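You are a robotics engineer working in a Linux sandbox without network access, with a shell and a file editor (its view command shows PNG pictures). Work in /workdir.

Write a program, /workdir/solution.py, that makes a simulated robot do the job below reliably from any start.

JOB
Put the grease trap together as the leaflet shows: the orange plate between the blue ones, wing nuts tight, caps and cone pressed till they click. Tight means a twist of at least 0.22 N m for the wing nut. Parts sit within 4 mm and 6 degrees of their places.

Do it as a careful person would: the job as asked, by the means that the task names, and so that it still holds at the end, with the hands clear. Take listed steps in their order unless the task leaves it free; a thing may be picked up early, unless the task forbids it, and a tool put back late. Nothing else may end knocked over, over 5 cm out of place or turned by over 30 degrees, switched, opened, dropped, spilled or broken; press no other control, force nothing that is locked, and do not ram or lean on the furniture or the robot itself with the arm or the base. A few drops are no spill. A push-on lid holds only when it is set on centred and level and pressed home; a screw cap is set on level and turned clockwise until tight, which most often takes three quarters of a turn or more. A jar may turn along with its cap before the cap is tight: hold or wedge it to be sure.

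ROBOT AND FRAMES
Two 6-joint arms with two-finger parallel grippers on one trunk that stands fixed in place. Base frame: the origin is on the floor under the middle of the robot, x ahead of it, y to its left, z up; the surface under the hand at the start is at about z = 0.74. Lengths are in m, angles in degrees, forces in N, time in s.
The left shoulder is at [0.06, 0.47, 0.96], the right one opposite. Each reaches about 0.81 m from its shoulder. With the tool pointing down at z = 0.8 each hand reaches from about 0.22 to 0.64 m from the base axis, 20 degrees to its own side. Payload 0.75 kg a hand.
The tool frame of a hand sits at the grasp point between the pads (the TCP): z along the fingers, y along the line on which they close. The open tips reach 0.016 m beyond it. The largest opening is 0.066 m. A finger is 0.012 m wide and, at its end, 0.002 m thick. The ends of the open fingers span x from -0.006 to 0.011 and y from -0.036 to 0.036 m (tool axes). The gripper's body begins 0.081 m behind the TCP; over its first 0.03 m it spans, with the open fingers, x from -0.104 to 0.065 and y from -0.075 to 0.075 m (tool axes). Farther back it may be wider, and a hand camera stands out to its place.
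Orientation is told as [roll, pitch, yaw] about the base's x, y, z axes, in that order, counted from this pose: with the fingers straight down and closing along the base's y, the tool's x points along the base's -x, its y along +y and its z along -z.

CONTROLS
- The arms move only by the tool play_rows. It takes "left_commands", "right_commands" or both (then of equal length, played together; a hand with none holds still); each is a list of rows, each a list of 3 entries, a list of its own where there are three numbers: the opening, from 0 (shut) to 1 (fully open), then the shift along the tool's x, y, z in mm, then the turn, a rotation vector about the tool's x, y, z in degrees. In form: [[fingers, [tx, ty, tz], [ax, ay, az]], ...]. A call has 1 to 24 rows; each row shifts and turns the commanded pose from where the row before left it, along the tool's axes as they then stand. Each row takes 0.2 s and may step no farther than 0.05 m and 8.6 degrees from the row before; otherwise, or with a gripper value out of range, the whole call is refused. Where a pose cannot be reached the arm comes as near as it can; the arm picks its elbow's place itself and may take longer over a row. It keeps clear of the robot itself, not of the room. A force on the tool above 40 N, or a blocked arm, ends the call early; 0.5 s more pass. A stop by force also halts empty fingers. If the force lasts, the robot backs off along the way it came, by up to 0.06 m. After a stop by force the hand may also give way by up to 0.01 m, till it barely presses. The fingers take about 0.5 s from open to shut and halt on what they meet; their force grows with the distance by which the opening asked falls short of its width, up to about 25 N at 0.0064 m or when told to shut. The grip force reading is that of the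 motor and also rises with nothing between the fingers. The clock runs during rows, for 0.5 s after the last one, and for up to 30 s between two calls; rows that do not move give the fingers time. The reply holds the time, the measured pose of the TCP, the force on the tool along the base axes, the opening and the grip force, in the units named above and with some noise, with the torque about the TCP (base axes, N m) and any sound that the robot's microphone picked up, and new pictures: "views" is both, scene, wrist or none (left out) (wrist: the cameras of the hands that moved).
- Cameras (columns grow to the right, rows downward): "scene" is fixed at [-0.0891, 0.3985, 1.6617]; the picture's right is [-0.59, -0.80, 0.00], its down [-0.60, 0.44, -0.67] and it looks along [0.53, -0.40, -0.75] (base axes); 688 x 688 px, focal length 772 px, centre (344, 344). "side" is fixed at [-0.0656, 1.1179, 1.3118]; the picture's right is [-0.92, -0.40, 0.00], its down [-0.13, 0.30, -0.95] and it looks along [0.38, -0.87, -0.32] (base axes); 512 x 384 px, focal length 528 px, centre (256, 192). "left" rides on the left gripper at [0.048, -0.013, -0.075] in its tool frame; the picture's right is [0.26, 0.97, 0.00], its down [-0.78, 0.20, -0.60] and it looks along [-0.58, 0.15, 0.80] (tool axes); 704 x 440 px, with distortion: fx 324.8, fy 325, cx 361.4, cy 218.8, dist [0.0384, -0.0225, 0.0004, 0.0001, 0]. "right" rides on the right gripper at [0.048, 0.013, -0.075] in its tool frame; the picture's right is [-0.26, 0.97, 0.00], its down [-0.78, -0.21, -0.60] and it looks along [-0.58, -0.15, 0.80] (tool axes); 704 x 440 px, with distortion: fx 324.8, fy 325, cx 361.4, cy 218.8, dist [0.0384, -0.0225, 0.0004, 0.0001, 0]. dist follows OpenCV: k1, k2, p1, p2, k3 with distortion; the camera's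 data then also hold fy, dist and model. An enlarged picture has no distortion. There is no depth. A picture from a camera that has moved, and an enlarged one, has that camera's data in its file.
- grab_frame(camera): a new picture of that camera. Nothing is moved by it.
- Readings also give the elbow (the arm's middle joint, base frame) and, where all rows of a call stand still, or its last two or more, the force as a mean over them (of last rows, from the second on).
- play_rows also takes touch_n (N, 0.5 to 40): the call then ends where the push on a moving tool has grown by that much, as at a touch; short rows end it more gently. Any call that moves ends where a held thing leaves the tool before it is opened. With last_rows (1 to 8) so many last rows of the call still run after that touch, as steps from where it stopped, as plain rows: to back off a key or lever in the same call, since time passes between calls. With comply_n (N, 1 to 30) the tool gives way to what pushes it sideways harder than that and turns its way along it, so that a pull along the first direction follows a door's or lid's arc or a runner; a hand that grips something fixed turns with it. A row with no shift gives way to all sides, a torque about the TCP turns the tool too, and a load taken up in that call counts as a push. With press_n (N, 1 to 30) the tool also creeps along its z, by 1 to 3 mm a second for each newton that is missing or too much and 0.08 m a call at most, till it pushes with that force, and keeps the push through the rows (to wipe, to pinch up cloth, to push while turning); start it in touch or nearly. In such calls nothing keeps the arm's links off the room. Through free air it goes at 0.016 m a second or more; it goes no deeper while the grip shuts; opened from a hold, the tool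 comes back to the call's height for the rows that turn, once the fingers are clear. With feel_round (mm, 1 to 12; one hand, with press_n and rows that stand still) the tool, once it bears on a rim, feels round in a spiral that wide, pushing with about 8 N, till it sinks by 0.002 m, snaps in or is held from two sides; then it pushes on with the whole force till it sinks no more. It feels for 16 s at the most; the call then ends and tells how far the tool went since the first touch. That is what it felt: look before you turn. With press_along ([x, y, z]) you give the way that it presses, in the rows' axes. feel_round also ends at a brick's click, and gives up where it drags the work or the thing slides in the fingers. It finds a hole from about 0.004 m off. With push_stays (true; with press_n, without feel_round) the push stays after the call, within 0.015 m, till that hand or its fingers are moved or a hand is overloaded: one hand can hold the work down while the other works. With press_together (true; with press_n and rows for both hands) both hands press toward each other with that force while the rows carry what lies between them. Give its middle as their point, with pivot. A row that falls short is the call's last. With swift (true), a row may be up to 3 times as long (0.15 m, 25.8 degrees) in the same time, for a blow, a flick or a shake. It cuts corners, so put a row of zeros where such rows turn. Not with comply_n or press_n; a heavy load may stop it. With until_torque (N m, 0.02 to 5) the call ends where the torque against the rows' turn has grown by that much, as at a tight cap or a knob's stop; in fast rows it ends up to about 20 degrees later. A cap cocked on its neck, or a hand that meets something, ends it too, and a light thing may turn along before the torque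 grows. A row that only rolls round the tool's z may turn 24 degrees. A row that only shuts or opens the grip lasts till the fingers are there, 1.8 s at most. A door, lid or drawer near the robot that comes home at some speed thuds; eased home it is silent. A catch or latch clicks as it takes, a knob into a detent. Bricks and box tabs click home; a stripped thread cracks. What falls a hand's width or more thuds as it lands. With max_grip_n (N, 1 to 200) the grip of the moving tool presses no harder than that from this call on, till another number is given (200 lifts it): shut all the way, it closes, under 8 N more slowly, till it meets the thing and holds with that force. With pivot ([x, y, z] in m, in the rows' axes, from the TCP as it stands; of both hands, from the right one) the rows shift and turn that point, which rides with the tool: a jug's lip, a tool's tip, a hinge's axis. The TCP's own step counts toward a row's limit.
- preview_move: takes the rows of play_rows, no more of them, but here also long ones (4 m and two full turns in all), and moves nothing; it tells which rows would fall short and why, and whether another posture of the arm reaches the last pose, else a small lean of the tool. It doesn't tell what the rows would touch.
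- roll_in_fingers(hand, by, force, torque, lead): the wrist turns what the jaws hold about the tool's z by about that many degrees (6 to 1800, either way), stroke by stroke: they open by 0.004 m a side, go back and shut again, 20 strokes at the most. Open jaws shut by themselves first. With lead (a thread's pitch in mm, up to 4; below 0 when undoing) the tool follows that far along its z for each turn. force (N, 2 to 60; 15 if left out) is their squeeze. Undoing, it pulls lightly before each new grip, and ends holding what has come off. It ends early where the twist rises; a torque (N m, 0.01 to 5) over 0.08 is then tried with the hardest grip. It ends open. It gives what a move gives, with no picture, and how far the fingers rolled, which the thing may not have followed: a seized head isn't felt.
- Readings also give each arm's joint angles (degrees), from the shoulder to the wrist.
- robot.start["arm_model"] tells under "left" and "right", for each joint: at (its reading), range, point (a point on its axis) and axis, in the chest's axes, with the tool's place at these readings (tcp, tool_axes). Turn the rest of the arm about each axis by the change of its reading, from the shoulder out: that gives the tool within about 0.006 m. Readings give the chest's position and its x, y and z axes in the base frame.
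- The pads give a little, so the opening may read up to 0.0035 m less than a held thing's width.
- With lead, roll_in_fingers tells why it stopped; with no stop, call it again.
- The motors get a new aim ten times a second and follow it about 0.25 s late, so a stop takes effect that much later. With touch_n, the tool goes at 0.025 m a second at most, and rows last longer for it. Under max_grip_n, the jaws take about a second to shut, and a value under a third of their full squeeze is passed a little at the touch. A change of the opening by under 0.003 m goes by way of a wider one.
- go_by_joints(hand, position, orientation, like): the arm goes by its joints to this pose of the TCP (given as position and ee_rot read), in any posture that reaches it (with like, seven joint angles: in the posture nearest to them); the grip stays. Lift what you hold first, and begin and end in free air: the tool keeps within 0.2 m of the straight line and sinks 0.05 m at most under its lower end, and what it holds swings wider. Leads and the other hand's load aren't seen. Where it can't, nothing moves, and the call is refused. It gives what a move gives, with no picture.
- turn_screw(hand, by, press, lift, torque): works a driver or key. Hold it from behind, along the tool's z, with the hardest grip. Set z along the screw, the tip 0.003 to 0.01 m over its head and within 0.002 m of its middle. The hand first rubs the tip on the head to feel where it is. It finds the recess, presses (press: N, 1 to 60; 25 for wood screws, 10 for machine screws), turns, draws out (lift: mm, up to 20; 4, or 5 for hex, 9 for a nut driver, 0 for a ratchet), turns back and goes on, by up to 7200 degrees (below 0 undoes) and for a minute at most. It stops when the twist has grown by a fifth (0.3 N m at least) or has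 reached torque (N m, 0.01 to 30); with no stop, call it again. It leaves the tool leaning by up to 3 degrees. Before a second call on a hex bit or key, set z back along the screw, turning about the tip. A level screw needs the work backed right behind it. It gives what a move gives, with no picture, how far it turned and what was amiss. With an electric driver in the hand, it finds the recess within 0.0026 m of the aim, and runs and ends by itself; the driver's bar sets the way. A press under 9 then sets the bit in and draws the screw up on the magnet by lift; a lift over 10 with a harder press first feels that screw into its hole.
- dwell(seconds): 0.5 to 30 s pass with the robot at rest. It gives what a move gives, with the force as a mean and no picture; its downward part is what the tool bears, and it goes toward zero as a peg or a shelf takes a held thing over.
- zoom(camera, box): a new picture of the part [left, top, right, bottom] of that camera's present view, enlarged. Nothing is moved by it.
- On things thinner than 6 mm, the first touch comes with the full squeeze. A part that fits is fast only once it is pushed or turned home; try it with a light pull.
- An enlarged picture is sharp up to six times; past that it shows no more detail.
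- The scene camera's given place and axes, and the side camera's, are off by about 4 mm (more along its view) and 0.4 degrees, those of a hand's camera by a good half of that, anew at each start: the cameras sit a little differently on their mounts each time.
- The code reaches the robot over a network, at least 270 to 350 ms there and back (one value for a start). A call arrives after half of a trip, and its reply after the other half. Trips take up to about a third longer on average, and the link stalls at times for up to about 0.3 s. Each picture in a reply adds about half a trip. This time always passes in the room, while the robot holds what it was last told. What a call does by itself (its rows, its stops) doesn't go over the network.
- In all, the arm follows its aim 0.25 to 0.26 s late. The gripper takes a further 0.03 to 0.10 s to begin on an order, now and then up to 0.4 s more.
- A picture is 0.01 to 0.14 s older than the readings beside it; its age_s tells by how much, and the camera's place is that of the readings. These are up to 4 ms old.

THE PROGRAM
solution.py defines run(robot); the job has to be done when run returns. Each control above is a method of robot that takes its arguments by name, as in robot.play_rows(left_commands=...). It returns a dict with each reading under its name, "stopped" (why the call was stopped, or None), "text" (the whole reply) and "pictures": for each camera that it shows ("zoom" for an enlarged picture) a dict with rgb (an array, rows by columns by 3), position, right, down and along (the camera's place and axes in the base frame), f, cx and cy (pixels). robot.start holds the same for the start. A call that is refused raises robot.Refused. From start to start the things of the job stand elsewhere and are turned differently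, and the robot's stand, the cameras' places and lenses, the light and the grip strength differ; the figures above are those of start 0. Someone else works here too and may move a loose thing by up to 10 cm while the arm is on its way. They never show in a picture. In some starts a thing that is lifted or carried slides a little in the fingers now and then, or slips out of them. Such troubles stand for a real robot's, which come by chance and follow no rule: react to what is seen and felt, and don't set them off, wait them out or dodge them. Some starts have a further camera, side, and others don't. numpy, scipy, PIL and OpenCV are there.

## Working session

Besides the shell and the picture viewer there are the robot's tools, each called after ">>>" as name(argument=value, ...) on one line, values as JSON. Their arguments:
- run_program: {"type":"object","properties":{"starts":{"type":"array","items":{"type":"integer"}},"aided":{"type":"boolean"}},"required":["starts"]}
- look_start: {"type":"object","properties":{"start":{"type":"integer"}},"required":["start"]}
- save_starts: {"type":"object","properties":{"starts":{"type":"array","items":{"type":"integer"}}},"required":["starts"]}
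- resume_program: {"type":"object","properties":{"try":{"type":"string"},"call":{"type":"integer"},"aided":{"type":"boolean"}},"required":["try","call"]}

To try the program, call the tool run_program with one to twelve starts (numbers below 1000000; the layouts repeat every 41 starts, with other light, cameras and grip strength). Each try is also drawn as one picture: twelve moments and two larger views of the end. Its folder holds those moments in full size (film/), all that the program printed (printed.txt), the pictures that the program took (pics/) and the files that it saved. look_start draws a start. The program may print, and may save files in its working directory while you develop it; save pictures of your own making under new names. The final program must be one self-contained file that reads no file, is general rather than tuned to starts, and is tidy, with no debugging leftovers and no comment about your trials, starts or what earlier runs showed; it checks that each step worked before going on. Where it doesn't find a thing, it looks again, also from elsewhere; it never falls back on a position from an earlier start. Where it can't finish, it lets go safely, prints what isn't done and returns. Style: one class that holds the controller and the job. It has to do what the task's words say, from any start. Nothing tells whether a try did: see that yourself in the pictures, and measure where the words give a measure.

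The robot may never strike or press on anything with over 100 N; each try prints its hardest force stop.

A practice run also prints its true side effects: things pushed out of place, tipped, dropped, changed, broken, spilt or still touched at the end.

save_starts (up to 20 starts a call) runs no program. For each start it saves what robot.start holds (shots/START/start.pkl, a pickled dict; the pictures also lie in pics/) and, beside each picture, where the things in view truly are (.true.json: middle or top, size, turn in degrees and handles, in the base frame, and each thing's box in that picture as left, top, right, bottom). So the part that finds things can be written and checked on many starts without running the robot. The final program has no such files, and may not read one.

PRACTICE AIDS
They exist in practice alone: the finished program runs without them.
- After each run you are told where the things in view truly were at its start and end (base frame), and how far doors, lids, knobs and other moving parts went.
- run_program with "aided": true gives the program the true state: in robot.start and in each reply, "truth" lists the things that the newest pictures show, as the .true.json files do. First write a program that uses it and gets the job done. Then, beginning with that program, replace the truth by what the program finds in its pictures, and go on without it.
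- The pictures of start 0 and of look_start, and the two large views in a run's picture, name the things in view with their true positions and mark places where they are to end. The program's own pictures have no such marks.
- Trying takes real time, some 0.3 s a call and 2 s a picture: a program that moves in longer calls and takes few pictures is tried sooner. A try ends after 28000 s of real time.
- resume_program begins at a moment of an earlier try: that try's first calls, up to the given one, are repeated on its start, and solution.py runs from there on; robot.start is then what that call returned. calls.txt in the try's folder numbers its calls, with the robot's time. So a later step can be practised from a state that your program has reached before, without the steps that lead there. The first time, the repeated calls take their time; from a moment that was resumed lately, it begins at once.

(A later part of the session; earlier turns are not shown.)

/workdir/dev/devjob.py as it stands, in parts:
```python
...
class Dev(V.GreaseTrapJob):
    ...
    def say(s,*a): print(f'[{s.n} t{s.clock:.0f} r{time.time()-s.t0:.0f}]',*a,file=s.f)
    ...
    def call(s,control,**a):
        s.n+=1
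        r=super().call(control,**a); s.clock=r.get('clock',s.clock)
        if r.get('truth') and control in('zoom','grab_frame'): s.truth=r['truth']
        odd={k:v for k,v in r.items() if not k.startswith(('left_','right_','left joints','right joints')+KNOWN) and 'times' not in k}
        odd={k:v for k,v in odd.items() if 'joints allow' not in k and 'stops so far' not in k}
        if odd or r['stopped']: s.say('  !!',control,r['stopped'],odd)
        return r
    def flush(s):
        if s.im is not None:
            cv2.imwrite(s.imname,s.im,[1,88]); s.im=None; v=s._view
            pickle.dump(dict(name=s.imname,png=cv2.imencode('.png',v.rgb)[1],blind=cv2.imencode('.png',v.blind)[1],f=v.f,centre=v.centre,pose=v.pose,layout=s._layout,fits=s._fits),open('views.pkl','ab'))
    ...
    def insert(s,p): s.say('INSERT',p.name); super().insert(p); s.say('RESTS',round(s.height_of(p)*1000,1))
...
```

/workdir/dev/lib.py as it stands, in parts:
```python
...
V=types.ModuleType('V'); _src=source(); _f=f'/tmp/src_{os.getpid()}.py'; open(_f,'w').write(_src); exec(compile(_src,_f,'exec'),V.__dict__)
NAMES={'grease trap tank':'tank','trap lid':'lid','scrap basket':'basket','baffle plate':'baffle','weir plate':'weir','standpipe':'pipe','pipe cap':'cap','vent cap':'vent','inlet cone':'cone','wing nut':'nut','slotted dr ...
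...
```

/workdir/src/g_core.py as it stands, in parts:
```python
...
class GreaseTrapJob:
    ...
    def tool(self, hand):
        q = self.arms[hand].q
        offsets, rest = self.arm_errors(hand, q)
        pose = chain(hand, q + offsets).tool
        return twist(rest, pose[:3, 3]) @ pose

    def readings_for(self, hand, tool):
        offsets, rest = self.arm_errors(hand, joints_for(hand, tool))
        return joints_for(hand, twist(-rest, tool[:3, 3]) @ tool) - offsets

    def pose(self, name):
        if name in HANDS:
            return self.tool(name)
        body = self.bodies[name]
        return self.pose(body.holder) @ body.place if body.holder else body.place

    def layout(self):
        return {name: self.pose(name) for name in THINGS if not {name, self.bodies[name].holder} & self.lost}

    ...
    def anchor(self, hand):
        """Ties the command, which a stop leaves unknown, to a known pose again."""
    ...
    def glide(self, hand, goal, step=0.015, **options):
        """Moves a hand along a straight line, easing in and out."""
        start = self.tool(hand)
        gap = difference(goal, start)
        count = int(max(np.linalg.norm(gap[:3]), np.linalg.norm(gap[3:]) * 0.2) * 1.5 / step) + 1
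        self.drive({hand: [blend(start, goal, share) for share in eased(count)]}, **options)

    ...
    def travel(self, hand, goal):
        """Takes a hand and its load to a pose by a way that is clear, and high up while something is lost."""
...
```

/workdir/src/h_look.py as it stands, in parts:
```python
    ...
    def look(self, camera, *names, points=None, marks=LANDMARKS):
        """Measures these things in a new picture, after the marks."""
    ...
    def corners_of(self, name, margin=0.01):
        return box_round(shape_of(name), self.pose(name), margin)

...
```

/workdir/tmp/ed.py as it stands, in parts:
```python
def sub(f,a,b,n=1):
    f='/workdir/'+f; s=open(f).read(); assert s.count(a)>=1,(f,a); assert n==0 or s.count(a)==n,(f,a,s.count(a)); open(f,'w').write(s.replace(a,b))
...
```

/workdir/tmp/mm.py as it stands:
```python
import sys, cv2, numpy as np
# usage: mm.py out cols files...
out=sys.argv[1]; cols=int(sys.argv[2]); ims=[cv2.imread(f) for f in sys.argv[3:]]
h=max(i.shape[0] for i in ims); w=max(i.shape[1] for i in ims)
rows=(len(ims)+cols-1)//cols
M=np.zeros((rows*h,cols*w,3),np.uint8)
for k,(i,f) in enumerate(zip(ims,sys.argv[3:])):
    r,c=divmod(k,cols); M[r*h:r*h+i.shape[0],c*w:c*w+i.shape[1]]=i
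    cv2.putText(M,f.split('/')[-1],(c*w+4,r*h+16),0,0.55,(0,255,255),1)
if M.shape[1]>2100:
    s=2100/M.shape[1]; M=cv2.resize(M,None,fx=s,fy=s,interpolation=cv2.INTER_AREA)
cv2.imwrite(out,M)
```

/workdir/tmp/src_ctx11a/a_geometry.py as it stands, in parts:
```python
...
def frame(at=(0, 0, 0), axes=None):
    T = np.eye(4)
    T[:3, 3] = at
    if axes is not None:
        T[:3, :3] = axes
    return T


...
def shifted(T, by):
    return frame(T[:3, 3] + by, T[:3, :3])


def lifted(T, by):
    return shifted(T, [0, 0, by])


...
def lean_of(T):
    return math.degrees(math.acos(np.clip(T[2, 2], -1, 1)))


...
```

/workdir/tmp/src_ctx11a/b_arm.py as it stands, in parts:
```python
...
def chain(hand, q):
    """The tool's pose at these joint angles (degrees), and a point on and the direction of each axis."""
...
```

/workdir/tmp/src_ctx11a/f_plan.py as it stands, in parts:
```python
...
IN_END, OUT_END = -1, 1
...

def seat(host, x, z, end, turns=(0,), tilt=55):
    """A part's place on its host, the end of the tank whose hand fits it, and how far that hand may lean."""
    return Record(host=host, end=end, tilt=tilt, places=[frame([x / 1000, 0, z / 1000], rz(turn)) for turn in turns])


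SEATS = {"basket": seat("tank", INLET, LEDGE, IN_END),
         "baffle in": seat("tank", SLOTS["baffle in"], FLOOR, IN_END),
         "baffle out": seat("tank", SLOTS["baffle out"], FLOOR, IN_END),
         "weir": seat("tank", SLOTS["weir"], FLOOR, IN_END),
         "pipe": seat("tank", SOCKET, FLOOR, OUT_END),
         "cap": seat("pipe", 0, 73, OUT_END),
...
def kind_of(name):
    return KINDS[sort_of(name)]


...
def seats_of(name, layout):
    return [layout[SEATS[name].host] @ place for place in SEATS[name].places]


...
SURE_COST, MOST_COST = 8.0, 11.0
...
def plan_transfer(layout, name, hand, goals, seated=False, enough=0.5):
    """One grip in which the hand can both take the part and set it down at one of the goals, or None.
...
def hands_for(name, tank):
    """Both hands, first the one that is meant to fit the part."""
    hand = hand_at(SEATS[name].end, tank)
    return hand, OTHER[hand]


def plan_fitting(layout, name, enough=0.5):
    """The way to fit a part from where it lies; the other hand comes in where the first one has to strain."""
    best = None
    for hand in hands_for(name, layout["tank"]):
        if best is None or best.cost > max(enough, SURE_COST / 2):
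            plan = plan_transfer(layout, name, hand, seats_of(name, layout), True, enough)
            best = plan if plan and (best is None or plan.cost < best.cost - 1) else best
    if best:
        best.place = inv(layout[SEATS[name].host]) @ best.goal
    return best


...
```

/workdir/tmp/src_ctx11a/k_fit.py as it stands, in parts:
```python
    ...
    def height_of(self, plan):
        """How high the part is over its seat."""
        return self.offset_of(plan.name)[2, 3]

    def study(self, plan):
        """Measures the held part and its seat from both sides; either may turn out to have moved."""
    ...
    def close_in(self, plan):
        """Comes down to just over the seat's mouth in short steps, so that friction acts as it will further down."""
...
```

```bash
cd /workdir; grep -E "pipe:l[0-9]+ cap" tmp/fk0.txt | cut -c1-260; cd tmp; cat > e12.py <<'EOF'
from ed import *
sub('src/f_plan.py','''def seat(host, x, z, end, turns=(0,), tilt=55):
    """A part's place on its host, the end of the tank whose hand fits it, and how far that hand may lean."""
    return Record(host=host, end=end, tilt=tilt, places=[frame([x / 1000, 0, z / 1000], rz(turn)) for turn in turns])
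''','''def seat(host, x, z, end, turns=(0,), tilt=55, across=0.0):
    """A part's place on its host, the end of the tank whose hand fits it, and how far that hand may lean.

    `across` is the further cost of the other hand, which can't see into the seat.
    """
    return Record(host=host, end=end, tilt=tilt, across=across,
                  places=[frame([x / 1000, 0, z / 1000], rz(turn)) for turn in turns])
''')
sub('src/f_plan.py','seat("tank", SOCKET, FLOOR, OUT_END)','seat("tank", SOCKET, FLOOR, OUT_END, across=3.5)')
sub('src/f_plan.py','''    for hand in hands_for(name, layout["tank"]):
        if best is None or best.cost > max(enough, SURE_COST / 2):
            plan = plan_transfer(layout, name, hand, seats_of(name, layout), True, enough)
''','''    for hand, extra in zip(hands_for(name, layout["tank"]), (0, SEATS[name].across)):
        if best is None or best.cost > max(enough, SURE_COST / 2):
            plan = plan_transfer(layout, name, hand, seats_of(name, layout), True, enough - extra)
            if plan:
                plan.cost += extra
''')
EOF
python e12.py; cd ..; L=$(grep -E "pipe:l[0-9]+ cap" tmp/fk0.txt | cut -d/ -f1); P=2 python dev/fake.py 0 0 0 $L -v | cut -c1-260
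```

```text
9/0 ok t1276 c596 p108 cpu20 >basket:l0 >cap:r28 >nut in:l10 >nut out:r0 >cone:r0 HAUL[0.39 0.02]@278 basket:l0 baffle in:l10 baffle out:l28 weir:l20 pipe:l28 cap:r0 lid:r20 nut in:l0 nut out:r0 cone:r35 vent:r0
11/0 ok t1279 c596 p108 cpu22 >basket:l0 >cap:r10 >nut in:l10 >cone:r10 >nut out:r0 HAUL[0.38 0.02]@281 basket:l0 baffle in:l28 baffle out:l28 weir:l20 pipe:l28 cap:r0 lid:r10 nut in:l0 nut out:r0 cone:r35 vent:r0
18/0 ok t1286 c584 p104 cpu25 >basket:l0 >cap:r28 >nut in:l20 >cone:r0 HAUL[0.38 0.02]@250 basket:l0 baffle in:l10 baffle out:l28 weir:l20 pipe:l28 cap:r0 lid:r20 nut in:l0 nut out:r0 cone:r35 vent:r28
21/0 ok t1250 c592 p108 cpu20 >basket:l0 >cap:r20 >nut in:l10 >nut out:r0 >cone:r0 HAUL[0.39 0.02]@260 basket:l0 baffle in:l10 baffle out:l28 weir:l20 pipe:l28 cap:r0 lid:r20 nut in:l0 nut out:r0 cone:r35 vent:r0
24/0 ok t1285 c598 p108 cpu21 >basket:l10 >pipe:l0 >cap:r10 >nut in:l45 >cone:r0 HAUL[0.39 0.02]@279 basket:l0 baffle in:l10 baffle out:l28 weir:l20 pipe:l28 cap:r0 lid:r20 nut in:l0 nut out:r0 cone:r35 vent:r0
27/0 ok t1251 c593 p108 cpu18 >basket:l0 >cap:r20 >nut in:l10 >nut out:r0 >cone:r0 HAUL[0.38 0.02]@257 basket:l0 baffle in:l35 baffle out:l35 weir:l20 pipe:l28 cap:r0 lid:r10 nut in:l0 nut out:r0 cone:r35 vent:r0
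29/0 ok t1254 c592 p108 cpu21 >basket:l0 >cap:r20 >nut in:l10 >nut out:r0 >cone:r0 HAUL[0.39 0.02]@258 basket:l0 baffle in:l20 baffle out:l28 weir:l20 pipe:l28 cap:r0 lid:r20 nut in:l0 nut out:r0 cone:r35 vent:r0
30/0 ok t1309 c605 p108 cpu22 >basket:l0 >cap:r0 >nut in:l0 >cone:r0 >nut out:r0 HAUL[0.38 0.02]@289 basket:l0 baffle in:l20 baffle out:l28 weir:l20 pipe:l28 cap:r0 lid:r20 nut in:l0 nut out:r0 cone:r35 vent:r0
31/0 ok t1347 c609 p108 cpu21 >basket:l0 >cap:r10 >nut in:l10 >nut out:r0 >cone:r0 HAUL[0.38 0.02]@301 basket:l0 baffle in:l28 baffle out:l28 weir:l20 pipe:l28 cap:r0 lid:r20 nut in:l0 nut out:r0 cone:r35 vent:r20
36/0 ok t1273 c588 p104 cpu20 >cap:r35 >nut in:l0 >nut out:r0 >cone:r10 HAUL[0.39 0.02]@238 basket:l0 baffle in:l28 baffle out:l28 weir:l20 pipe:l28 cap:r20 lid:r20 nut in:l0 nut out:r0 cone:r35 vent:r10
40/0 ok t1245 c593 p108 cpu16 >cap:r20 >nut in:l0 >nut out:r0 >cone:r0 >vent:r0 HAUL[0.39 0.02]@250 basket:l0 baffle in:l28 baffle out:l35 weir:l42 pipe:l28 cap:r0 lid:r20 nut in:l0 nut out:r0 cone:r35 vent:r0
9/0 ok t1333 c617 p112 cpu23 >basket:l0 >cap:r28 >nut in:l10 >nut out:r0 >cone:r0 >pipe:l45 HAUL[0.39 0.02]@323 basket:l0 baffle in:l10 baffle out:l28 weir:l20 pipe:r10 cap:r0 lid:r10 nut in:l0 nut out:r0 cone:r35 vent:r0
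11/0 ok t1362 c623 p112 cpu25 >basket:l0 >cap:r10 >nut in:l10 >cone:r10 >pipe:l49 >nut out:r10 HAUL[0.38 0.02]@351 basket:l0 baffle in:l28 baffle out:l28 weir:l20 pipe:r10 cap:r0 lid:r10 nut in:l0 nut out:r0 cone:r35 vent:r0
21/0 ok t1310 c615 p112 cpu23 >basket:l0 >cap:r20 >nut in:l10 >nut out:r0 >cone:r0 >pipe:l45 HAUL[0.39 0.02]@305 basket:l0 baffle in:l10 baffle out:l28 weir:l20 pipe:r10 cap:r0 lid:r20 nut in:l0 nut out:r0 cone:r35 vent:r0
18/0 ok t1337 c605 p108 cpu26 >basket:l0 >cap:r28 >nut in:l20 >cone:r0 >pipe:l49 HAUL[0.38 0.02]@300 basket:l0 baffle in:l10 baffle out:l28 weir:l20 pipe:r10 cap:r0 lid:r20 nut in:l0 nut out:r0 cone:r35 vent:r28
27/0 ok t1319 c618 p112 cpu21 >basket:l0 >cap:r20 >nut in:l10 >nut out:r0 >cone:r0 >pipe:l49 HAUL[0.38 0.02]@304 basket:l0 baffle in:l35 baffle out:l35 weir:l20 pipe:r10 cap:r0 lid:r10 nut in:l0 nut out:r0 cone:r35 vent:r0
24/0 ok t1319 c611 p112 cpu33 >basket:l10 >pipe:l10 >pipe:r0 >cap:r10 >nut in:l45 >cone:r0 HAUL[0.39 0.02]@307 basket:l0 baffle in:l10 baffle out:l28 weir:l20 pipe:r10 cap:r0 lid:r20 nut in:l0 nut out:r0 cone:r35 vent:r0
29/0 ok t1349 c633 p116 cpu37 >basket:l0 >cap:r20 >nut in:l10 >nut out:r0 >cone:r0 >pipe:l10 >pipe:r0 HAUL[0.39 0.02]@348 basket:l0 baffle in:l20 baffle out:l28 weir:l20 pipe:r10 cap:r0 lid:r20 nut in:l0 nut out:r0 cone:r35 vent:r0
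30/0 ok t1408 c644 p116 cpu35 >basket:l0 >cap:r0 >nut in:l0 >cone:r0 >pipe:l0 >pipe:r0 >nut out:r0 HAUL[0.38 0.02]@391 basket:l0 baffle in:l20 baffle out:l28 weir:l20 pipe:r10 cap:r0 lid:r20 nut in:l0 nut out:r0 cone:r35 vent:r0
31/0 ok t1439 c652 p116 cpu41 >basket:l0 >cap:r10 >nut in:l10 >nut out:r0 >cone:r0 >pipe:l0 >pipe:r0 HAUL[0.38 0.02]@401 basket:l0 baffle in:l28 baffle out:l28 weir:l20 pipe:r10 cap:r0 lid:r20 nut in:l0 nut out:r0 cone:r35 vent:r20
36/0 ok t1380 c631 p112 cpu37 >cap:r35 >nut in:l0 >nut out:r0 >cone:r10 >pipe:l10 >pipe:r10 HAUL[0.39 0.02]@335 basket:l0 baffle in:l28 baffle out:l28 weir:l20 pipe:r10 cap:r20 lid:r10 nut in:l0 nut out:r0 cone:r35 vent:r10
40/0 ok t1327 c632 p116 cpu26 >cap:r20 >nut in:l0 >nut out:r0 >cone:r0 >vent:r0 >pipe:l10 >pipe:r10 HAUL[0.39 0.02]@336 basket:l0 baffle in:l28 baffle out:l35 weir:l42 pipe:r10 cap:r0 lid:r20 nut in:l0 nut out:r0 cone:r35 vent:r0
ok 11.0 of 11 mean time 1353.0954545454547
```

```bash
cd /workdir; cp tmp/src_ctx11a/f_plan.py src/f_plan.py; ls runs/037_start68/cp_*weir*.json runs/037_start71/cp_*weir*.json runs/035_start65/cp_*weir*.json; awk '/INSERT pipe/{p=1} /CHECKPOINT pipe/{p=0} p' runs/037_start68/log.txt | cut -c1-160
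cat > solution.py <<'EOF'
import sys; sys.path.insert(0,'/workdir/dev')
from devjob import *
class Stop(Exception): pass
class D(Dev):
    def take(s,p):
        if p.name=='cap': raise Stop
        super().take(p)
    def press(s,h,f):
        s.look('scene','pipe',points=s.corners_of('pipe',.05),marks=()) if 0 else None
        r=s.call('grab_frame',camera='scene')
        t={NAMES.get(x['name']):x for x in r['truth']}
        s.say('TRUTH',t.get('pipe'),t.get('tank'))
        P=s.pose('pipe'); s.say('EST pipe foot',P[:3,3]*1000,'axis',P[:3,2],'socket',(s.pose('tank')@V.SEATS['pipe'].places[0])[:3,3]*1000)
        super().press(h,f)
def run(robot):
    J=D(robot)
    try: J.run()
    except Stop: pass
    finally: J.flush()
EOF
```

```text
runs/035_start65/cp_377_t774.9_weir.json
runs/037_start68/cp_355_t616.6_weir.json
runs/037_start71/cp_348_t612.0_weir.json
[363 t634 r1063] INSERT pipe
[365 t642 r1080]  drive l 26 to [ 0.38 -0.07  0.96] miss [ 0.83  0.26 -3.38] [ 0.4 -0.   0.4] F [ 2.  -2.8  2.7] op 30.5 {'rest': 2}
[366 t642 r1082] picture v072_left.jpg
[366 t642 r1082]    lid        ok  m0.74 n163 s1 step [ 1.91 -0.94  1.1 ] [-0.08 -0.17  0.15] 
[366 t642 r1082]    tank       ok  m0.88 n104 s5 step [ 1.92 -0.14 -1.31] [-0.11  0.01  0.03] 
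[366 t642 r1082]    pipe       ok  m0.68 n278 s0 step [-0.03  0.21  0.07] [ 0.16  0.08 -0.24] 
[367 t645 r1089]  drive l  9 to [ 0.38 -0.07  0.87] miss [ 0.25 -0.37 -2.26] [ 0.1  0.4 -0.2] F [ 0.6 -0.8  3. ] op 30.5 
[368 t645 r1092] picture v073_scene.jpg
[368 t645 r1092]    tank       ok  m0.84 n176 s4 step [-0.06 -0.34  0.08] [ 0.07 -0.15  0.13] 
[369 t645 r1096] picture v074_left.jpg
[369 t645 r1096]    tank       ok  m0.68 n126 s9 step [ 1.82 -0.57  0.96] [-0.19  0.07 -0.57] 
[369 t645 r1097]    pipe       ok  m0.69 n280 s0 step [-0.09  0.06  0.04] [-0.06  0.11  0.03] 
[370 t648 r1099]  drive l  1 to [ 0.38 -0.07  0.87] miss [ 0.26  1.29 -2.76] [ 0.3 -0.1  0.2] F [  8.3 -11.2  -3.1] op 30.5 
[371 t649 r1102]  drive l  1 to [ 0.38 -0.07  0.87] miss [ 0.76 -0.45  1.73] [-0.1 -0.4 -0.2] F [-8.2  9.7  0.7] op 30.5 
[372 t650 r1104]  drive l  1 to [ 0.38 -0.07  0.86] miss [0.56 0.55 0.27] [ 0.1 -0.2  0.2] F [ 0.8 -0.4  2.7] op 30.5 
[373 t651 r1106]  drive l  1 to [ 0.38 -0.07  0.86] miss [-0.19 -0.72 -0.2 ] [ 0.1  0.3 -0.1] F [-7.8 10.6  0.2] op 30.5 
[374 t653 r1109]  drive l  1 to [ 0.38 -0.07  0.86] miss [-0.95 -0.22 -2.5 ] [-0.1  0.2 -0.4] F [  9.7 -14.   -3.3] op 30.5 
[375 t654 r1112]  drive l  1 to [ 0.38 -0.07  0.86] miss [0.11 0.04 0.25] [-0.1 -0.   0. ] F [ 3.2 -4.9 -5.4] op 30.5 
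[376 t673 r1159]   !! play_rows None {'the left tool went since the first touch': [-0.0013, 0.0009, -0.0004]}
[376 t673 r1159] PRESS 9 height 21.0 clicked set() [-4.3   6.    7.4  -0.24 -0.34  0.08]
[378 t674 r1167] picture v075_left.jpg
[378 t674 r1167]    pipe       ok  m0.68 n279 s3 step [ 0.08 -0.05  0.27] [ 0.19 -0.18  0.07] 
[378 t674 r1167]    tank       ok  m0.68 n82 s4 step [-0.52  0.03  1.14] [0.15 0.35 0.11] 
[379 t674 r1171] picture v076_scene.jpg
[379 t674 r1171]    tank       ok  m0.85 n178 s3 step [-0.04 -0.07  0.09] [ 0.06 -0.15  0.1 ] 
[380 t674 r1174] picture v077_left.jpg
[380 t674 r1174]    tank       ok  m0.69 n81 s1 step [-0.27  0.08  0.29] [0.07 0.09 0.06] 
[380 t674 r1174]    pipe       ok  m0.68 n278 s2 step [ 0.05 -0.05  0.19] [ 0.11 -0.12  0.1 ] 
[381 t677 r1177]  drive l  2 to [ 0.38 -0.08  0.87] miss [1.16 0.07 2.12] [-0.2 -0.1  0. ] F [  7.4 -10.7  -3. ] op 30.3 {'free': False}
[382 t679 r1180]  drive l  2 to [ 0.38 -0.07  0.87] miss [1.01 1.14 1.84] [ 0.2 -0.2  0.1] F [-8.  10.6  0.6] op 30.3 
[383 t680 r1183]  drive l  1 to [ 0.38 -0.07  0.87] miss [ 1.47 -0.58  1.03] [-0.1 -0.   0.3] F [ 0.3 -1.1  1.5] op 30.3 
[384 t680 r1185] picture v078_scene.jpg
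[384 t680 r1185]    tank       ok  m0.85 n177 s2 step [-0.03 -0.03  0.07] [ 0.08 -0.13  0.06] 
[385 t680 r1188] picture v079_left.jpg
[385 t680 r1188]    tank       ok  m0.69 n146 s20 step [ 2.57 -0.62 -1.68] [-0.61  0.   -0.84] 
[385 t680 r1188]    pipe       ok  m0.61 n276 s0 step [0.02 0.06 0.13] [ 0.06 -0.02  0.14] 
[386 t683 r1191]  drive l  1 to [ 0.38 -0.07  0.87] miss [-0.03  0.26  0.69] [-0.1  0.   0.4] F [ 4.7 -5.6 -3.3] op 30.3 
[387 t684 r1193]  drive l  1 to [ 0.38 -0.07  0.87] miss [-0.28 -1.46  0.97] [-0.4 -0.2 -0.3] F [-3.8  5.3  1.2] op 30.3 
[388 t685 r1195]  drive l  1 to [ 0.38 -0.07  0.86] miss [-0.26  0.06 -1.79] [ 0.2  0.2 -0.2] F [-2.1  3.5  1.5] op 30.3 
[389 t686 r1198]  drive l  1 to [ 0.38 -0.07  0.86] miss [-0.46  1.06 -1.17] [0.2 0.2 0.1] F [  9.8 -13.   -2.8] op 30.3 
[390 t688 r1200]  drive l  1 to [ 0.38 -0.07  0.86] miss [-0.17 -0.67  0.99] [-0.3  0.2  0. ] F [-5.1  6.  -1.3] op 30.3 
[391 t689 r1202]  drive l  1 to [ 0.38 -0.07  0.86] miss [ 0.15 -0.17  0.81] [-0.2 -0.  -0.1] F [ 0.7 -2.3  0.6] op 30.3 
[392 t707 r1246]   !! play_rows None {'the left tool went since the first touch': [-0.0018, 0.0012, -0.0003]}
[392 t707 r1246] PRESS 9 height 20.7 clicked set() [-5.3   5.9   7.7  -0.15 -0.39  0.05]
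[394 t708 r1251] picture v080_left.jpg
[394 t708 r1251]    pipe       ok  m0.72 n278 s2 step [ 0.11 -0.04  0.14] [ 0.08 -0.23  0.1 ] 
[394 t708 r1251]    tank       ok  m0.72 n99 s5 step [ 1.12 -0.38 -0.04] [-0.23  0.05 -0.42] 
[395 t708 r1254] picture v081_scene.jpg
[395 t708 r1254]    tank       ok  m0.85 n179 s2 step [-0.03  0.    0.08] [ 0.06 -0.12  0.08] 
[396 t708 r1257] picture v082_left.jpg
[396 t708 r1258]    tank       ok  m0.73 n96 s2 step [ 0.41 -0.08 -0.16] [-0.1  -0.   -0.13] 
[396 t708 r1258]    pipe       ok  m0.73 n282 s3 step [ 0.14 -0.01  0.13] [ 0.08 -0.23  0.06] 
[397 t711 r1261]  drive l  2 to [ 0.38 -0.07  0.87] miss [ 0.56 -0.25 -0.66] [ 0.1  0.1 -0. ] F [ 1.9 -3.8 -5.4] op 30.0 {'free': False}
[398 t713 r1263]  drive l  1 to [ 0.38 -0.07  0.87] miss [0.21 0.49 1.15] [-0.1 -0.4 -0.2] F [-7.9 10.3 -0.1] op 30.0 
[399 t713 r1265] picture v083_scene.jpg
[399 t713 r1265]    tank       ok  m0.85 n181 s2 step [-0.03 -0.    0.08] [ 0.07 -0.11  0.06] 
[400 t713 r1268] picture v084_left.jpg
[400 t713 r1268]    tank       ok  m0.67 n146 s2 step [ 0.41 -0.3  -0.34] [-0.12  0.04 -0.23] 
[400 t713 r1268]    pipe       ok  m0.65 n284 s1 step [0.1  0.1  0.11] [ 0.05 -0.14  0.07] 
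[401 t715 r1271]  drive l  1 to [ 0.38 -0.07  0.87] miss [-0.51  0.58 -2.23] [0.2 0.3 0.3] F [-5.4  6.4  0.6] op 30.0 
[402 t716 r1273]  drive l  1 to [ 0.38 -0.07  0.87] miss [-0.3  -0.24  1.55] [-0.   0.3  0.2] F [-7.7  8.4 -0.5] op 30.0 
[403 t718 r1276]  drive l  1 to [ 0.38 -0.07  0.86] miss [ 1.25 -1.11  2.61] [-0.4 -0.3  0. ] F [ 0.4 -1.7  2.9] op 30.0 
[404 t719 r1278]  drive l  1 to [ 0.38 -0.07  0.86] miss [-0.   -0.37 -0.12] [-0.2  0.1 -0. ] F [ 1.  -0.2  1.1] op 30.0 
[405 t724 r1291]   !! play_rows stopped in row 4 (left hand): it sank and bears again, or is held from two sides; the commanded pose is now the measured one {'t
[405 t724 r1291] PRESS 9 height -0.5 clicked set() [ 5.7  -6.6   4.9   0.42  0.15 -0.15]
[407 t725 r1295] picture v085_left.jpg
[407 t725 r1295]    pipe       ok  m0.94 n73 s3 step [-0.   -0.08 -0.21] [ 0.12  0.09 -0.02] 
[407 t725 r1295]    tank       ok  m0.74 n107 s20 step [ 0.22 -0.16 -2.18] [-0.91 -0.12 -0.02] 
[407 t725 r1295] RESTS 0.8
[408 t727 r1298]  drive l  1 to [ 0.38 -0.07  0.84] miss [-1.19  0.3   1.7 ] [-0.2  0.   0. ] F [-6.3  8.5 -1.6] op 30.0 {'free': False}
[409 t728 r1300]  opening 44.0 [44.4]
[410 t730 r1302]  drive l  3 to [ 0.38 -0.08  0.86] miss [ 0.94  0.47 -0.13] [ 0.1 -0.2 -0.3] F [ 1.1 -2.  -4.8] op 44.4 
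[411 t732 r1304]  drive l  3 to [ 0.38 -0.08  0.89] miss [ 1.26 -0.6   0.46] [-0.2  0.3  0.2] F [ 4.3 -6.5 -3.6] op 65.9 {'rest': 2}
[412 t732 r1306] picture v086_left.jpg
[412 t732 r1306]    tank       ok  m0.66 n299 s5 step [ 2.02 -0.14 -0.86] [-0.33 -0.04 -0.63] 
[412 t732 r1306]    lid        BAD m0.69 n245 s61 step [ 6.25  3.4  -6.34] [0.86 0.02 0.8 ] 
[412 t732 r1306]    pipe       ok  m0.81 n241 s9 step [-1.25  0.38 -0.59] [ 1.47 -0.04  0.01] 
```

```bash
cd /workdir; python tmp/mm.py tmp/m.jpg 2 runs/037_start68/v072_left.jpg runs/037_start68/v079_left.jpg runs/037_start68/v078_scene.jpg runs/037_start68/v086_left.jpg
```

```text
(no output)
```

View /workdir/tmp/m.jpg

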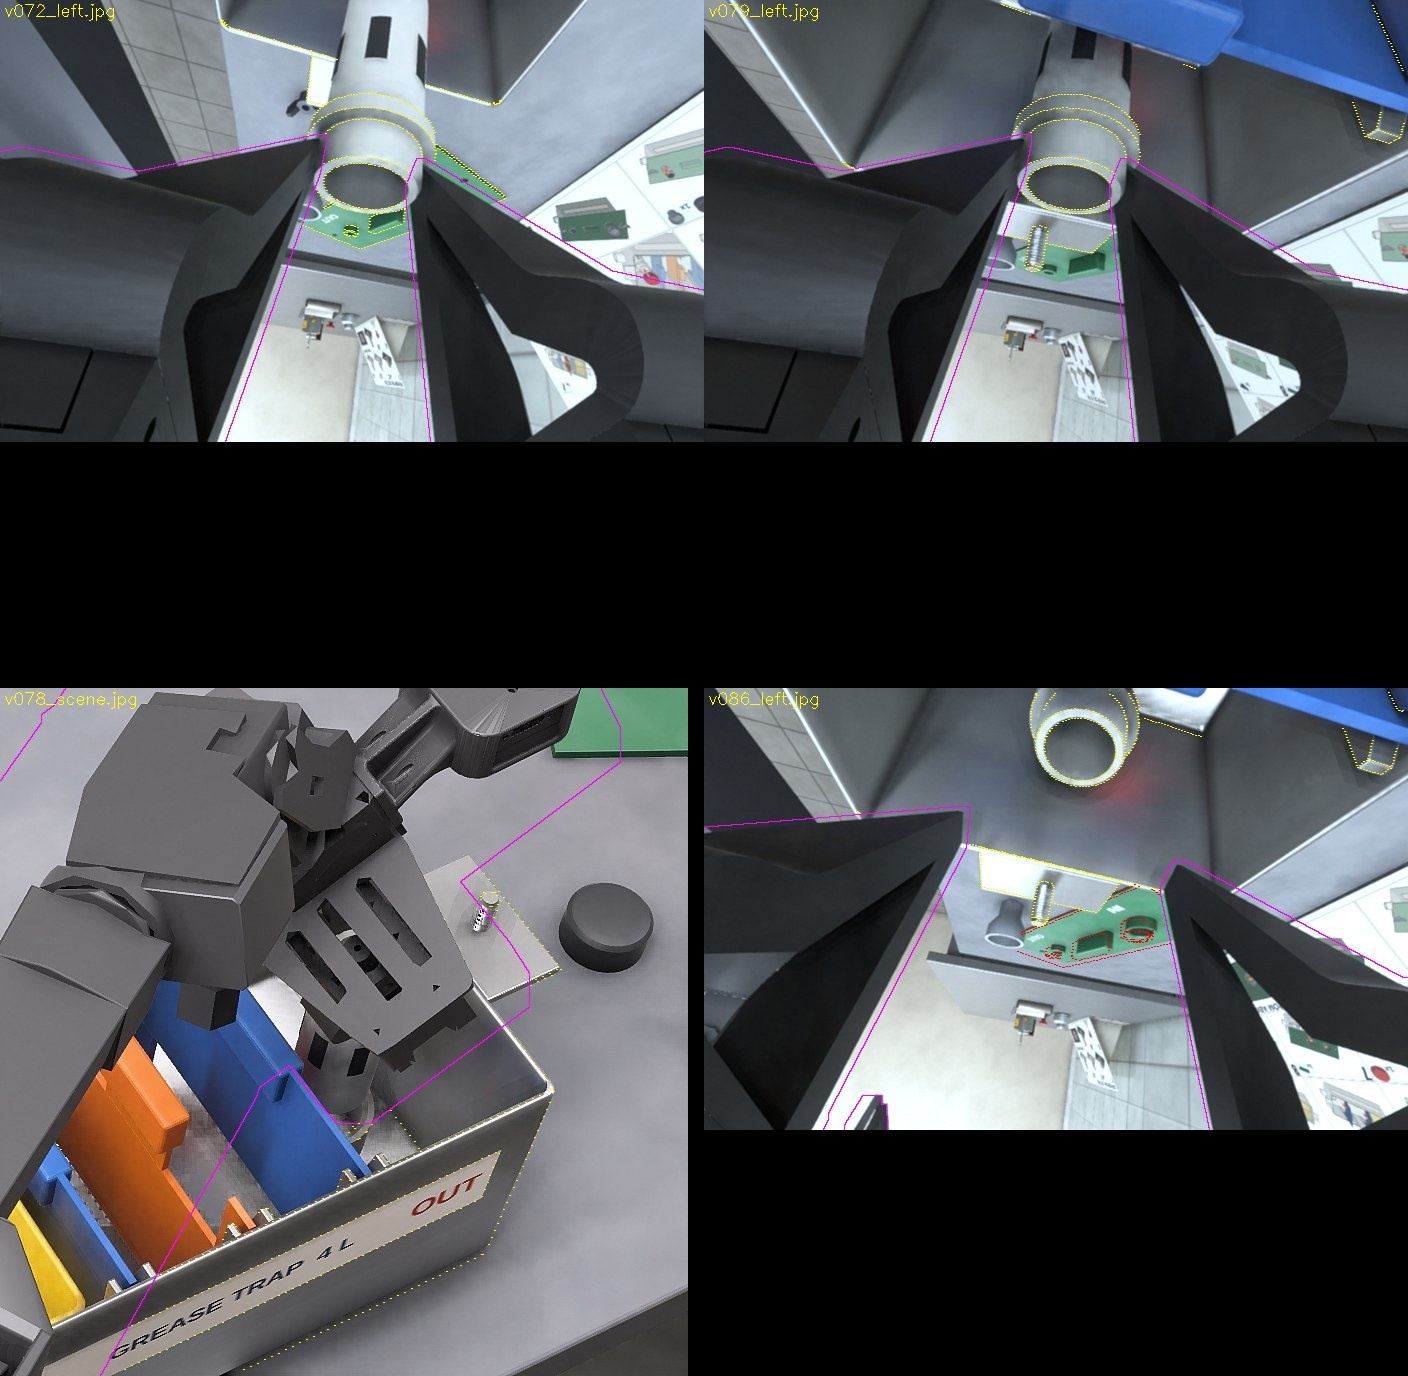

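>>> resume_program(try="037_start68", call=355, aided=true)

```text
start 68: the program ran to its end; ended at 666 s after 29 calls; force stops 0; side effects: none; picture: runs/039_start68/film.png
truly, at the start (base frame, m): baffle plate middle [0.681, 0.292, 0.801], turned -80.0 degrees; weir plate middle [0.672, 0.347, 0.801], turned -80.0 degrees; baffle plate middle [0.691, 0.238, 0.801], turned -80.0 degrees; scrap basket middle [0.354, 0.101, 0.774], turned -101.0 degrees; standpipe middle [0.482, 0.256, 0.782], turned -13.0 degrees; trap lid middle [0.488, -0.465, 0.756], turned -116.0 degrees; pipe cap middle [0.404, -0.042, 0.748], turned 105.0 degrees; wing nut middle [0.336, -0.013, 0.752], turned 162.0 degrees; wing nut middle [0.309, -0.138, 0.752], turned -89.0 degrees; inlet cone middle [0.397, -0.167, 0.768], turned 130.0 degrees; vent cap middle [0.403, -0.242, 0.749], turned 107.0 degrees; grease trap tank middle [0.535, -0.05, 0.808], turned -90.0 degrees
truly, at the end (base frame, m): baffle plate middle [0.374, -0.033, 0.801], turned -89.0 degrees; weir plate middle [0.374, 0.016, 0.801], turned -89.0 degrees; baffle plate middle [0.374, 0.067, 0.801], turned -89.0 degrees; scrap basket middle [0.374, 0.117, 0.818], turned -90.0 degrees; standpipe middle [0.374, -0.076, 0.79], turned -42.0 degrees; trap lid middle [0.488, -0.465, 0.756], turned -116.0 degrees; pipe cap middle [0.354, -0.341, 0.748], turned -15.0 degrees; wing nut middle [0.513, 0.339, 0.752], turned 150.0 degrees; wing nut middle [0.334, -0.262, 0.752], turned -150.0 degrees; inlet cone middle [0.353, -0.423, 0.768], turned 121.0 degrees; vent cap middle [0.403, -0.242, 0.749], turned 107.0 degrees; grease trap tank middle [0.373, 0.021, 0.808], turned -89.0 degrees
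resuming /workdir/runs/037_start68/cp_355_t616.6_weir.pkl
```

```bash
cd /workdir; awk '/INSERT pipe/{p=1} /CHECKPOINT pipe/{p=0} p' runs/039_start68/log.txt | cut -c1-420; grep -n "pipe\|SOCKET" src/d_parts.py
```

```text
[363 t633 r23] INSERT pipe
[365 t641 r38]  drive l 26 to [ 0.38 -0.07  0.96] miss [-0.3   0.04 -5.41] [ 0.7  0.3 -0.1] F [  7.2 -11.    2.5] op 30.2 {'rest': 2}
[366 t641 r39] picture v072_left.jpg
[366 t641 r39]    lid        ok  m0.74 n180 s1 step [ 1.57 -0.77  1.57] [-0.08 -0.13  0.06] | est-true [ 2.96 -0.38  0.28] yaw 0 lean 0.1/0
[366 t641 r39]    tank       ok  m0.87 n103 s8 step [ 1.87 -0.5  -2.19] [-0.1  -0.    0.08] | est-true [3.3  0.36 0.27] yaw -1 lean 0.1/0
[366 t641 r39]    pipe       ok  m0.65 n282 s0 step [-0.06  0.37  0.11] [0.27 0.08 0.09] | est-true [ 2.95 -0.09  1.18] yaw -4 lean 1.6/1
[367 t645 r45]  drive l  9 to [ 0.38 -0.07  0.87] miss [ 0.29  2.57 -9.02] [0.6 0.4 0.2] F [-5.   7.7  0.9] op 30.2 
[368 t646 r47]  drive l  1 to [ 0.38 -0.07  0.87] miss [ 0.66  0.51 -0.26] [ 0.  -0.   0.2] F [ 1.7 -2.  -5.6] op 30.2 
[369 t646 r49] picture v073_scene.jpg
[369 t646 r49]    tank       ok  m0.85 n175 s4 step [ 0.43 -0.2   0.06] [ 0.07 -0.15  0.13] | est-true [3.66 0.19 0.28] yaw -1 lean 0.1/0
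[370 t646 r51] picture v074_left.jpg
[370 t646 r51]    tank       ok  m0.68 n169 s17 step [ 1.38 -0.25  2.17] [ 0.2   0.69 -0.5 ] | est-true [3.66 0.19 0.29] yaw -1 lean 0.1/0
[370 t646 r51]    pipe       ok  m0.65 n290 s1 step [-0.12  0.15  0.08] [-0.09  0.11  0.02] | est-true [ 3.53 -0.35 -1.31] yaw -3 lean 0.6/1
[371 t648 r54]  drive l  1 to [ 0.38 -0.08  0.87] miss [ 0.11 -1.44  1.44] [-0.  -0.4 -0.2] F [-8.9 11.3 -0.2] op 30.2 
[372 t650 r56]  drive l  1 to [ 0.38 -0.08  0.87] miss [ 0.18 -0.01  0.5 ] [-0.1  0.2 -0. ] F [ 3.5 -2.6  0.2] op 30.2 
[373 t651 r58]  drive l  1 to [ 0.38 -0.08  0.87] miss [1.09 0.85 0.4 ] [ 0.1 -0.3 -0.1] F [-0.5  0.2  2.7] op 30.2 
[374 t652 r60]  drive l  1 to [ 0.38 -0.08  0.87] miss [ 0.05 -0.33 -0.24] [ 0.3  0.2 -0.1] F [-9.2 11.2 -0.2] op 30.2 
[375 t652 r62] TRUTH {'name': 'standpipe', 'centre': [0.375, -0.077, 0.816], 'size': [0.039, 0.039, 0.085], 'yaw': -42.0, 'tilt': 1, 'foot_top_z': [0.773, 0.859]} {'name': 'grease trap tank', 'centre': [0.373, 0.021, 0.808], 'size': [0.336, 0.15, 0.137], 'yaw': -89.0, 'tilt': 0, 'foot_top_z': [0.74, 0.877]}
[375 t652 r62] EST pipe foot [377.   -76.7  772.79] axis [ 0. -0.  1.] socket [377.29 -76.78 748.74]
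[376 t656 r71]   !! play_rows stopped in row 4 (left hand): it sank and bears again, or is held from two sides; the commanded pose is now the measured one {'the left tool went since the first touch': [-0.0003, -0.0008, -0.0197]}
[376 t656 r71] PRESS 9 height -0.7 clicked set() [ 6.3  -7.4   4.8   0.28  0.21 -0.13]
[378 t657 r75] picture v075_left.jpg
[378 t657 r75]    pipe       ok  m0.86 n125 s1 step [ 0.32  2.49 -0.23] [ 4.78 -0.35 -0.29] WIDE | est-true [ 3.48 -1.24 -0.67] yaw -3 lean 4.2/4
[378 t657 r75]    tank       ok  m0.66 n63 s14 step [-0.39  0.75 -1.11] [-0.73 -0.02  0.02] | est-true [3.65 0.23 0.3 ] yaw -1 lean 0.1/0
[378 t657 r75] RESTS -0.8
[379 t659 r79]  drive l  1 to [ 0.38 -0.08  0.84] miss [-1.29  0.69  0.27] [-0.1  0.  -0.1] F [-5.2  6.4 -2.1] op 30.1 {'free': False}
[380 t661 r81]  opening 44.0 [44.4]
[381 t662 r83]  drive l  4 to [ 0.38 -0.08  0.86] miss [-0.57  0.97 -1.76] [-0.1 -0.1 -0.1] F [ 3.4 -4.1 -5.4] op 44.4 
[382 t664 r85]  drive l  3 to [ 0.38 -0.08  0.89] miss [ 0.11  0.92 -0.32] [ 0.  -0.  -0.1] F [ 2.6 -5.  -5.1] op 66.3 {'rest': 2}
[383 t664 r86] picture v076_left.jpg
[383 t664 r86]    tank       ok  m0.70 n282 s7 step [ 2.26 -0.52  0.3 ] [ 0.38 -0.21 -0.42] | est-true [ 4.77 -0.4   0.29] yaw -1 lean 0.1/0
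[383 t664 r86]    lid        ok  m0.70 n244 s4 step [3.01 0.13 0.8 ] [-0.07 -0.06  0.35] | est-true [ 3.02 -0.43  0.29] yaw 0 lean 0.1/0
[383 t664 r87]    pipe       ok  m0.84 n236 s9 step [-0.65  0.07 -1.29] [ 0.75 -0.01  0.05] | est-true [ 2.77 -0.9   0.46] yaw -48 lean 0.8/0
4:RIM, FLOOR, LEDGE, STUD, SOCKET, INLET, LID = 118.2, 9, 43.5, 152, 98, -92.9, 4.8
12:              lathe([(21, FLOOR), (21, 30.3), (16.5, 30.3), (16.5, FLOOR + 0.3)], WHITE, SOCKET),
26:                lathe([(13.2, LID), (13.2, 16.2), (8.5, 16.2), (8.5, LID + 0.1)], GREEN, SOCKET),
56:    "pipe": mesh(lathe([(14.6, 0), (15.5, 1.4), (15.5, 68.2), (19.6, 68.2), (19.6, 73), (15.5, 73), (15.5, 85.2),
```

```bash
cd /workdir; cat > solution.py <<'EOF'
import sys; sys.path.insert(0,'/workdir/dev')
from devjob import *
class Stop(Exception): pass
class D(Dev):
    off=np.zeros(3)
    def over_seat(s,plan,height=0.): return V.shifted(super().over_seat(plan,height),s.off)
    def insert(s,plan):
        name,hand,part=plan.name,plan.hand,V.kind_of(plan.name)
        s.travel(hand,s.over_seat(plan,part.entry)); s.look(hand,'tank',name)
        for off in ((3.5,0),(-3.5,0),(0,3.5),(0,-3.5)):
            for w in (4,8):
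                s.off=np.r_[off,0]/1000; s.close_in(plan)
                r=s.call('grab_frame',camera='scene'); t={NAMES.get(x['name']):x for x in r['truth']}
                arm=s.arms[hand]
                below=V.chain(hand,s.readings_for(hand,V.lifted(s.tool(hand),-0.02))).tool
                way=(V.inv(arm.read)@below)[:3,3]; c=s.clock
                r=s.call("play_rows",**{hand+"_commands":[[arm.grip,[0,0,0],[0,0,0]]]*4},press_n=9,feel_round=w,press_along=(way/np.linalg.norm(way)).tolist())
                arm.adrift=True; s.anchor(hand); s.look(hand,name,'tank',marks=())
                s.say('TRIAL',off,w,'height',round(s.height_of(plan)*1000,1),'time',round(s.clock-c),'lean',round(V.lean_of(s.pose(name)),1),t.get('pipe',{}).get('centre'),t['tank']['centre'],r['stopped'])
                s.off=np.zeros(3); s.study(plan)
                s.glide(hand,V.lifted(s.tool(hand),part.gate+0.008-s.height_of(plan)),0.008,free=False)
        raise Stop
def run(robot):
    J=D(robot)
    try: J.run()
    except Stop: pass
    finally: J.flush()
EOF
```

```text
(no output)
```

>>> resume_program(try="037_start68", call=355, aided=true)

```text
start 68: the program ran to its end; ended at 697 s after 43 calls; force stops 0; side effects: none; picture: runs/040_start68/film.png
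truly, at the start (base frame, m): baffle plate middle [0.681, 0.292, 0.801], turned -80.0 degrees; weir plate middle [0.672, 0.347, 0.801], turned -80.0 degrees; baffle plate middle [0.691, 0.238, 0.801], turned -80.0 degrees; scrap basket middle [0.354, 0.101, 0.774], turned -101.0 degrees; standpipe middle [0.482, 0.256, 0.782], turned -13.0 degrees; trap lid middle [0.488, -0.465, 0.756], turned -116.0 degrees; pipe cap middle [0.404, -0.042, 0.748], turned 105.0 degrees; wing nut middle [0.336, -0.013, 0.752], turned 162.0 degrees; wing nut middle [0.309, -0.138, 0.752], turned -89.0 degrees; inlet cone middle [0.397, -0.167, 0.768], turned 130.0 degrees; vent cap middle [0.403, -0.242, 0.749], turned 107.0 degrees; grease trap tank middle [0.535, -0.05, 0.808], turned -90.0 degrees
truly, at the end (base frame, m): baffle plate middle [0.374, -0.033, 0.801], turned -89.0 degrees; weir plate middle [0.374, 0.016, 0.801], turned -89.0 degrees; baffle plate middle [0.374, 0.067, 0.801], turned -90.0 degrees; scrap basket middle [0.374, 0.117, 0.818], turned -90.0 degrees; standpipe middle [0.524, 0.256, 0.758], turned -81.0 degrees; trap lid middle [0.488, -0.465, 0.756], turned -116.0 degrees; pipe cap middle [0.354, -0.341, 0.748], turned -15.0 degrees; wing nut middle [0.513, 0.339, 0.752], turned 150.0 degrees; wing nut middle [0.334, -0.262, 0.752], turned -150.0 degrees; inlet cone middle [0.353, -0.423, 0.768], turned 121.0 degrees; vent cap middle [0.403, -0.242, 0.749], turned 107.0 degrees
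resuming /workdir/runs/037_start68/cp_355_t616.6_weir.pkl
Setback: the part has slipped out of the fingers
Setback: the pipe can't be taken up
Setback: the pipe can't be taken up
Setback: the pipe can't be taken up
Setback: the pipe can't be taken up
Setback: the pipe can't be taken up
Setback: the pipe can't be taken up
Setback: the pipe can't be taken up
Setback: the pipe can't be taken up
Setback: the pipe can't be taken up
Not done: pipe, cap, lid, nut in, nut out, cone, vent
```

```bash
cd /workdir; grep -E "TRIAL|SETBACK|!!" runs/040_start68/log.txt | cut -c1-330
```

```text
[366 t637 r26]   !! play_rows stopped in row 1 (left hand): the held thing left the tool; the commanded pose is now the measured one {}
[366 t637 r26] SETBACK the part has slipped out of the fingers
[383 t669 r66] SETBACK the pipe can't be taken up
[388 t677 r74] SETBACK the pipe can't be taken up
[389 t679 r76] SETBACK the pipe can't be taken up
[390 t680 r77] SETBACK the pipe can't be taken up
[391 t682 r79] SETBACK the pipe can't be taken up
[392 t683 r80] SETBACK the pipe can't be taken up
[393 t684 r82] SETBACK the pipe can't be taken up
[394 t686 r84] SETBACK the pipe can't be taken up
[395 t688 r85] SETBACK the pipe can't be taken up
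```

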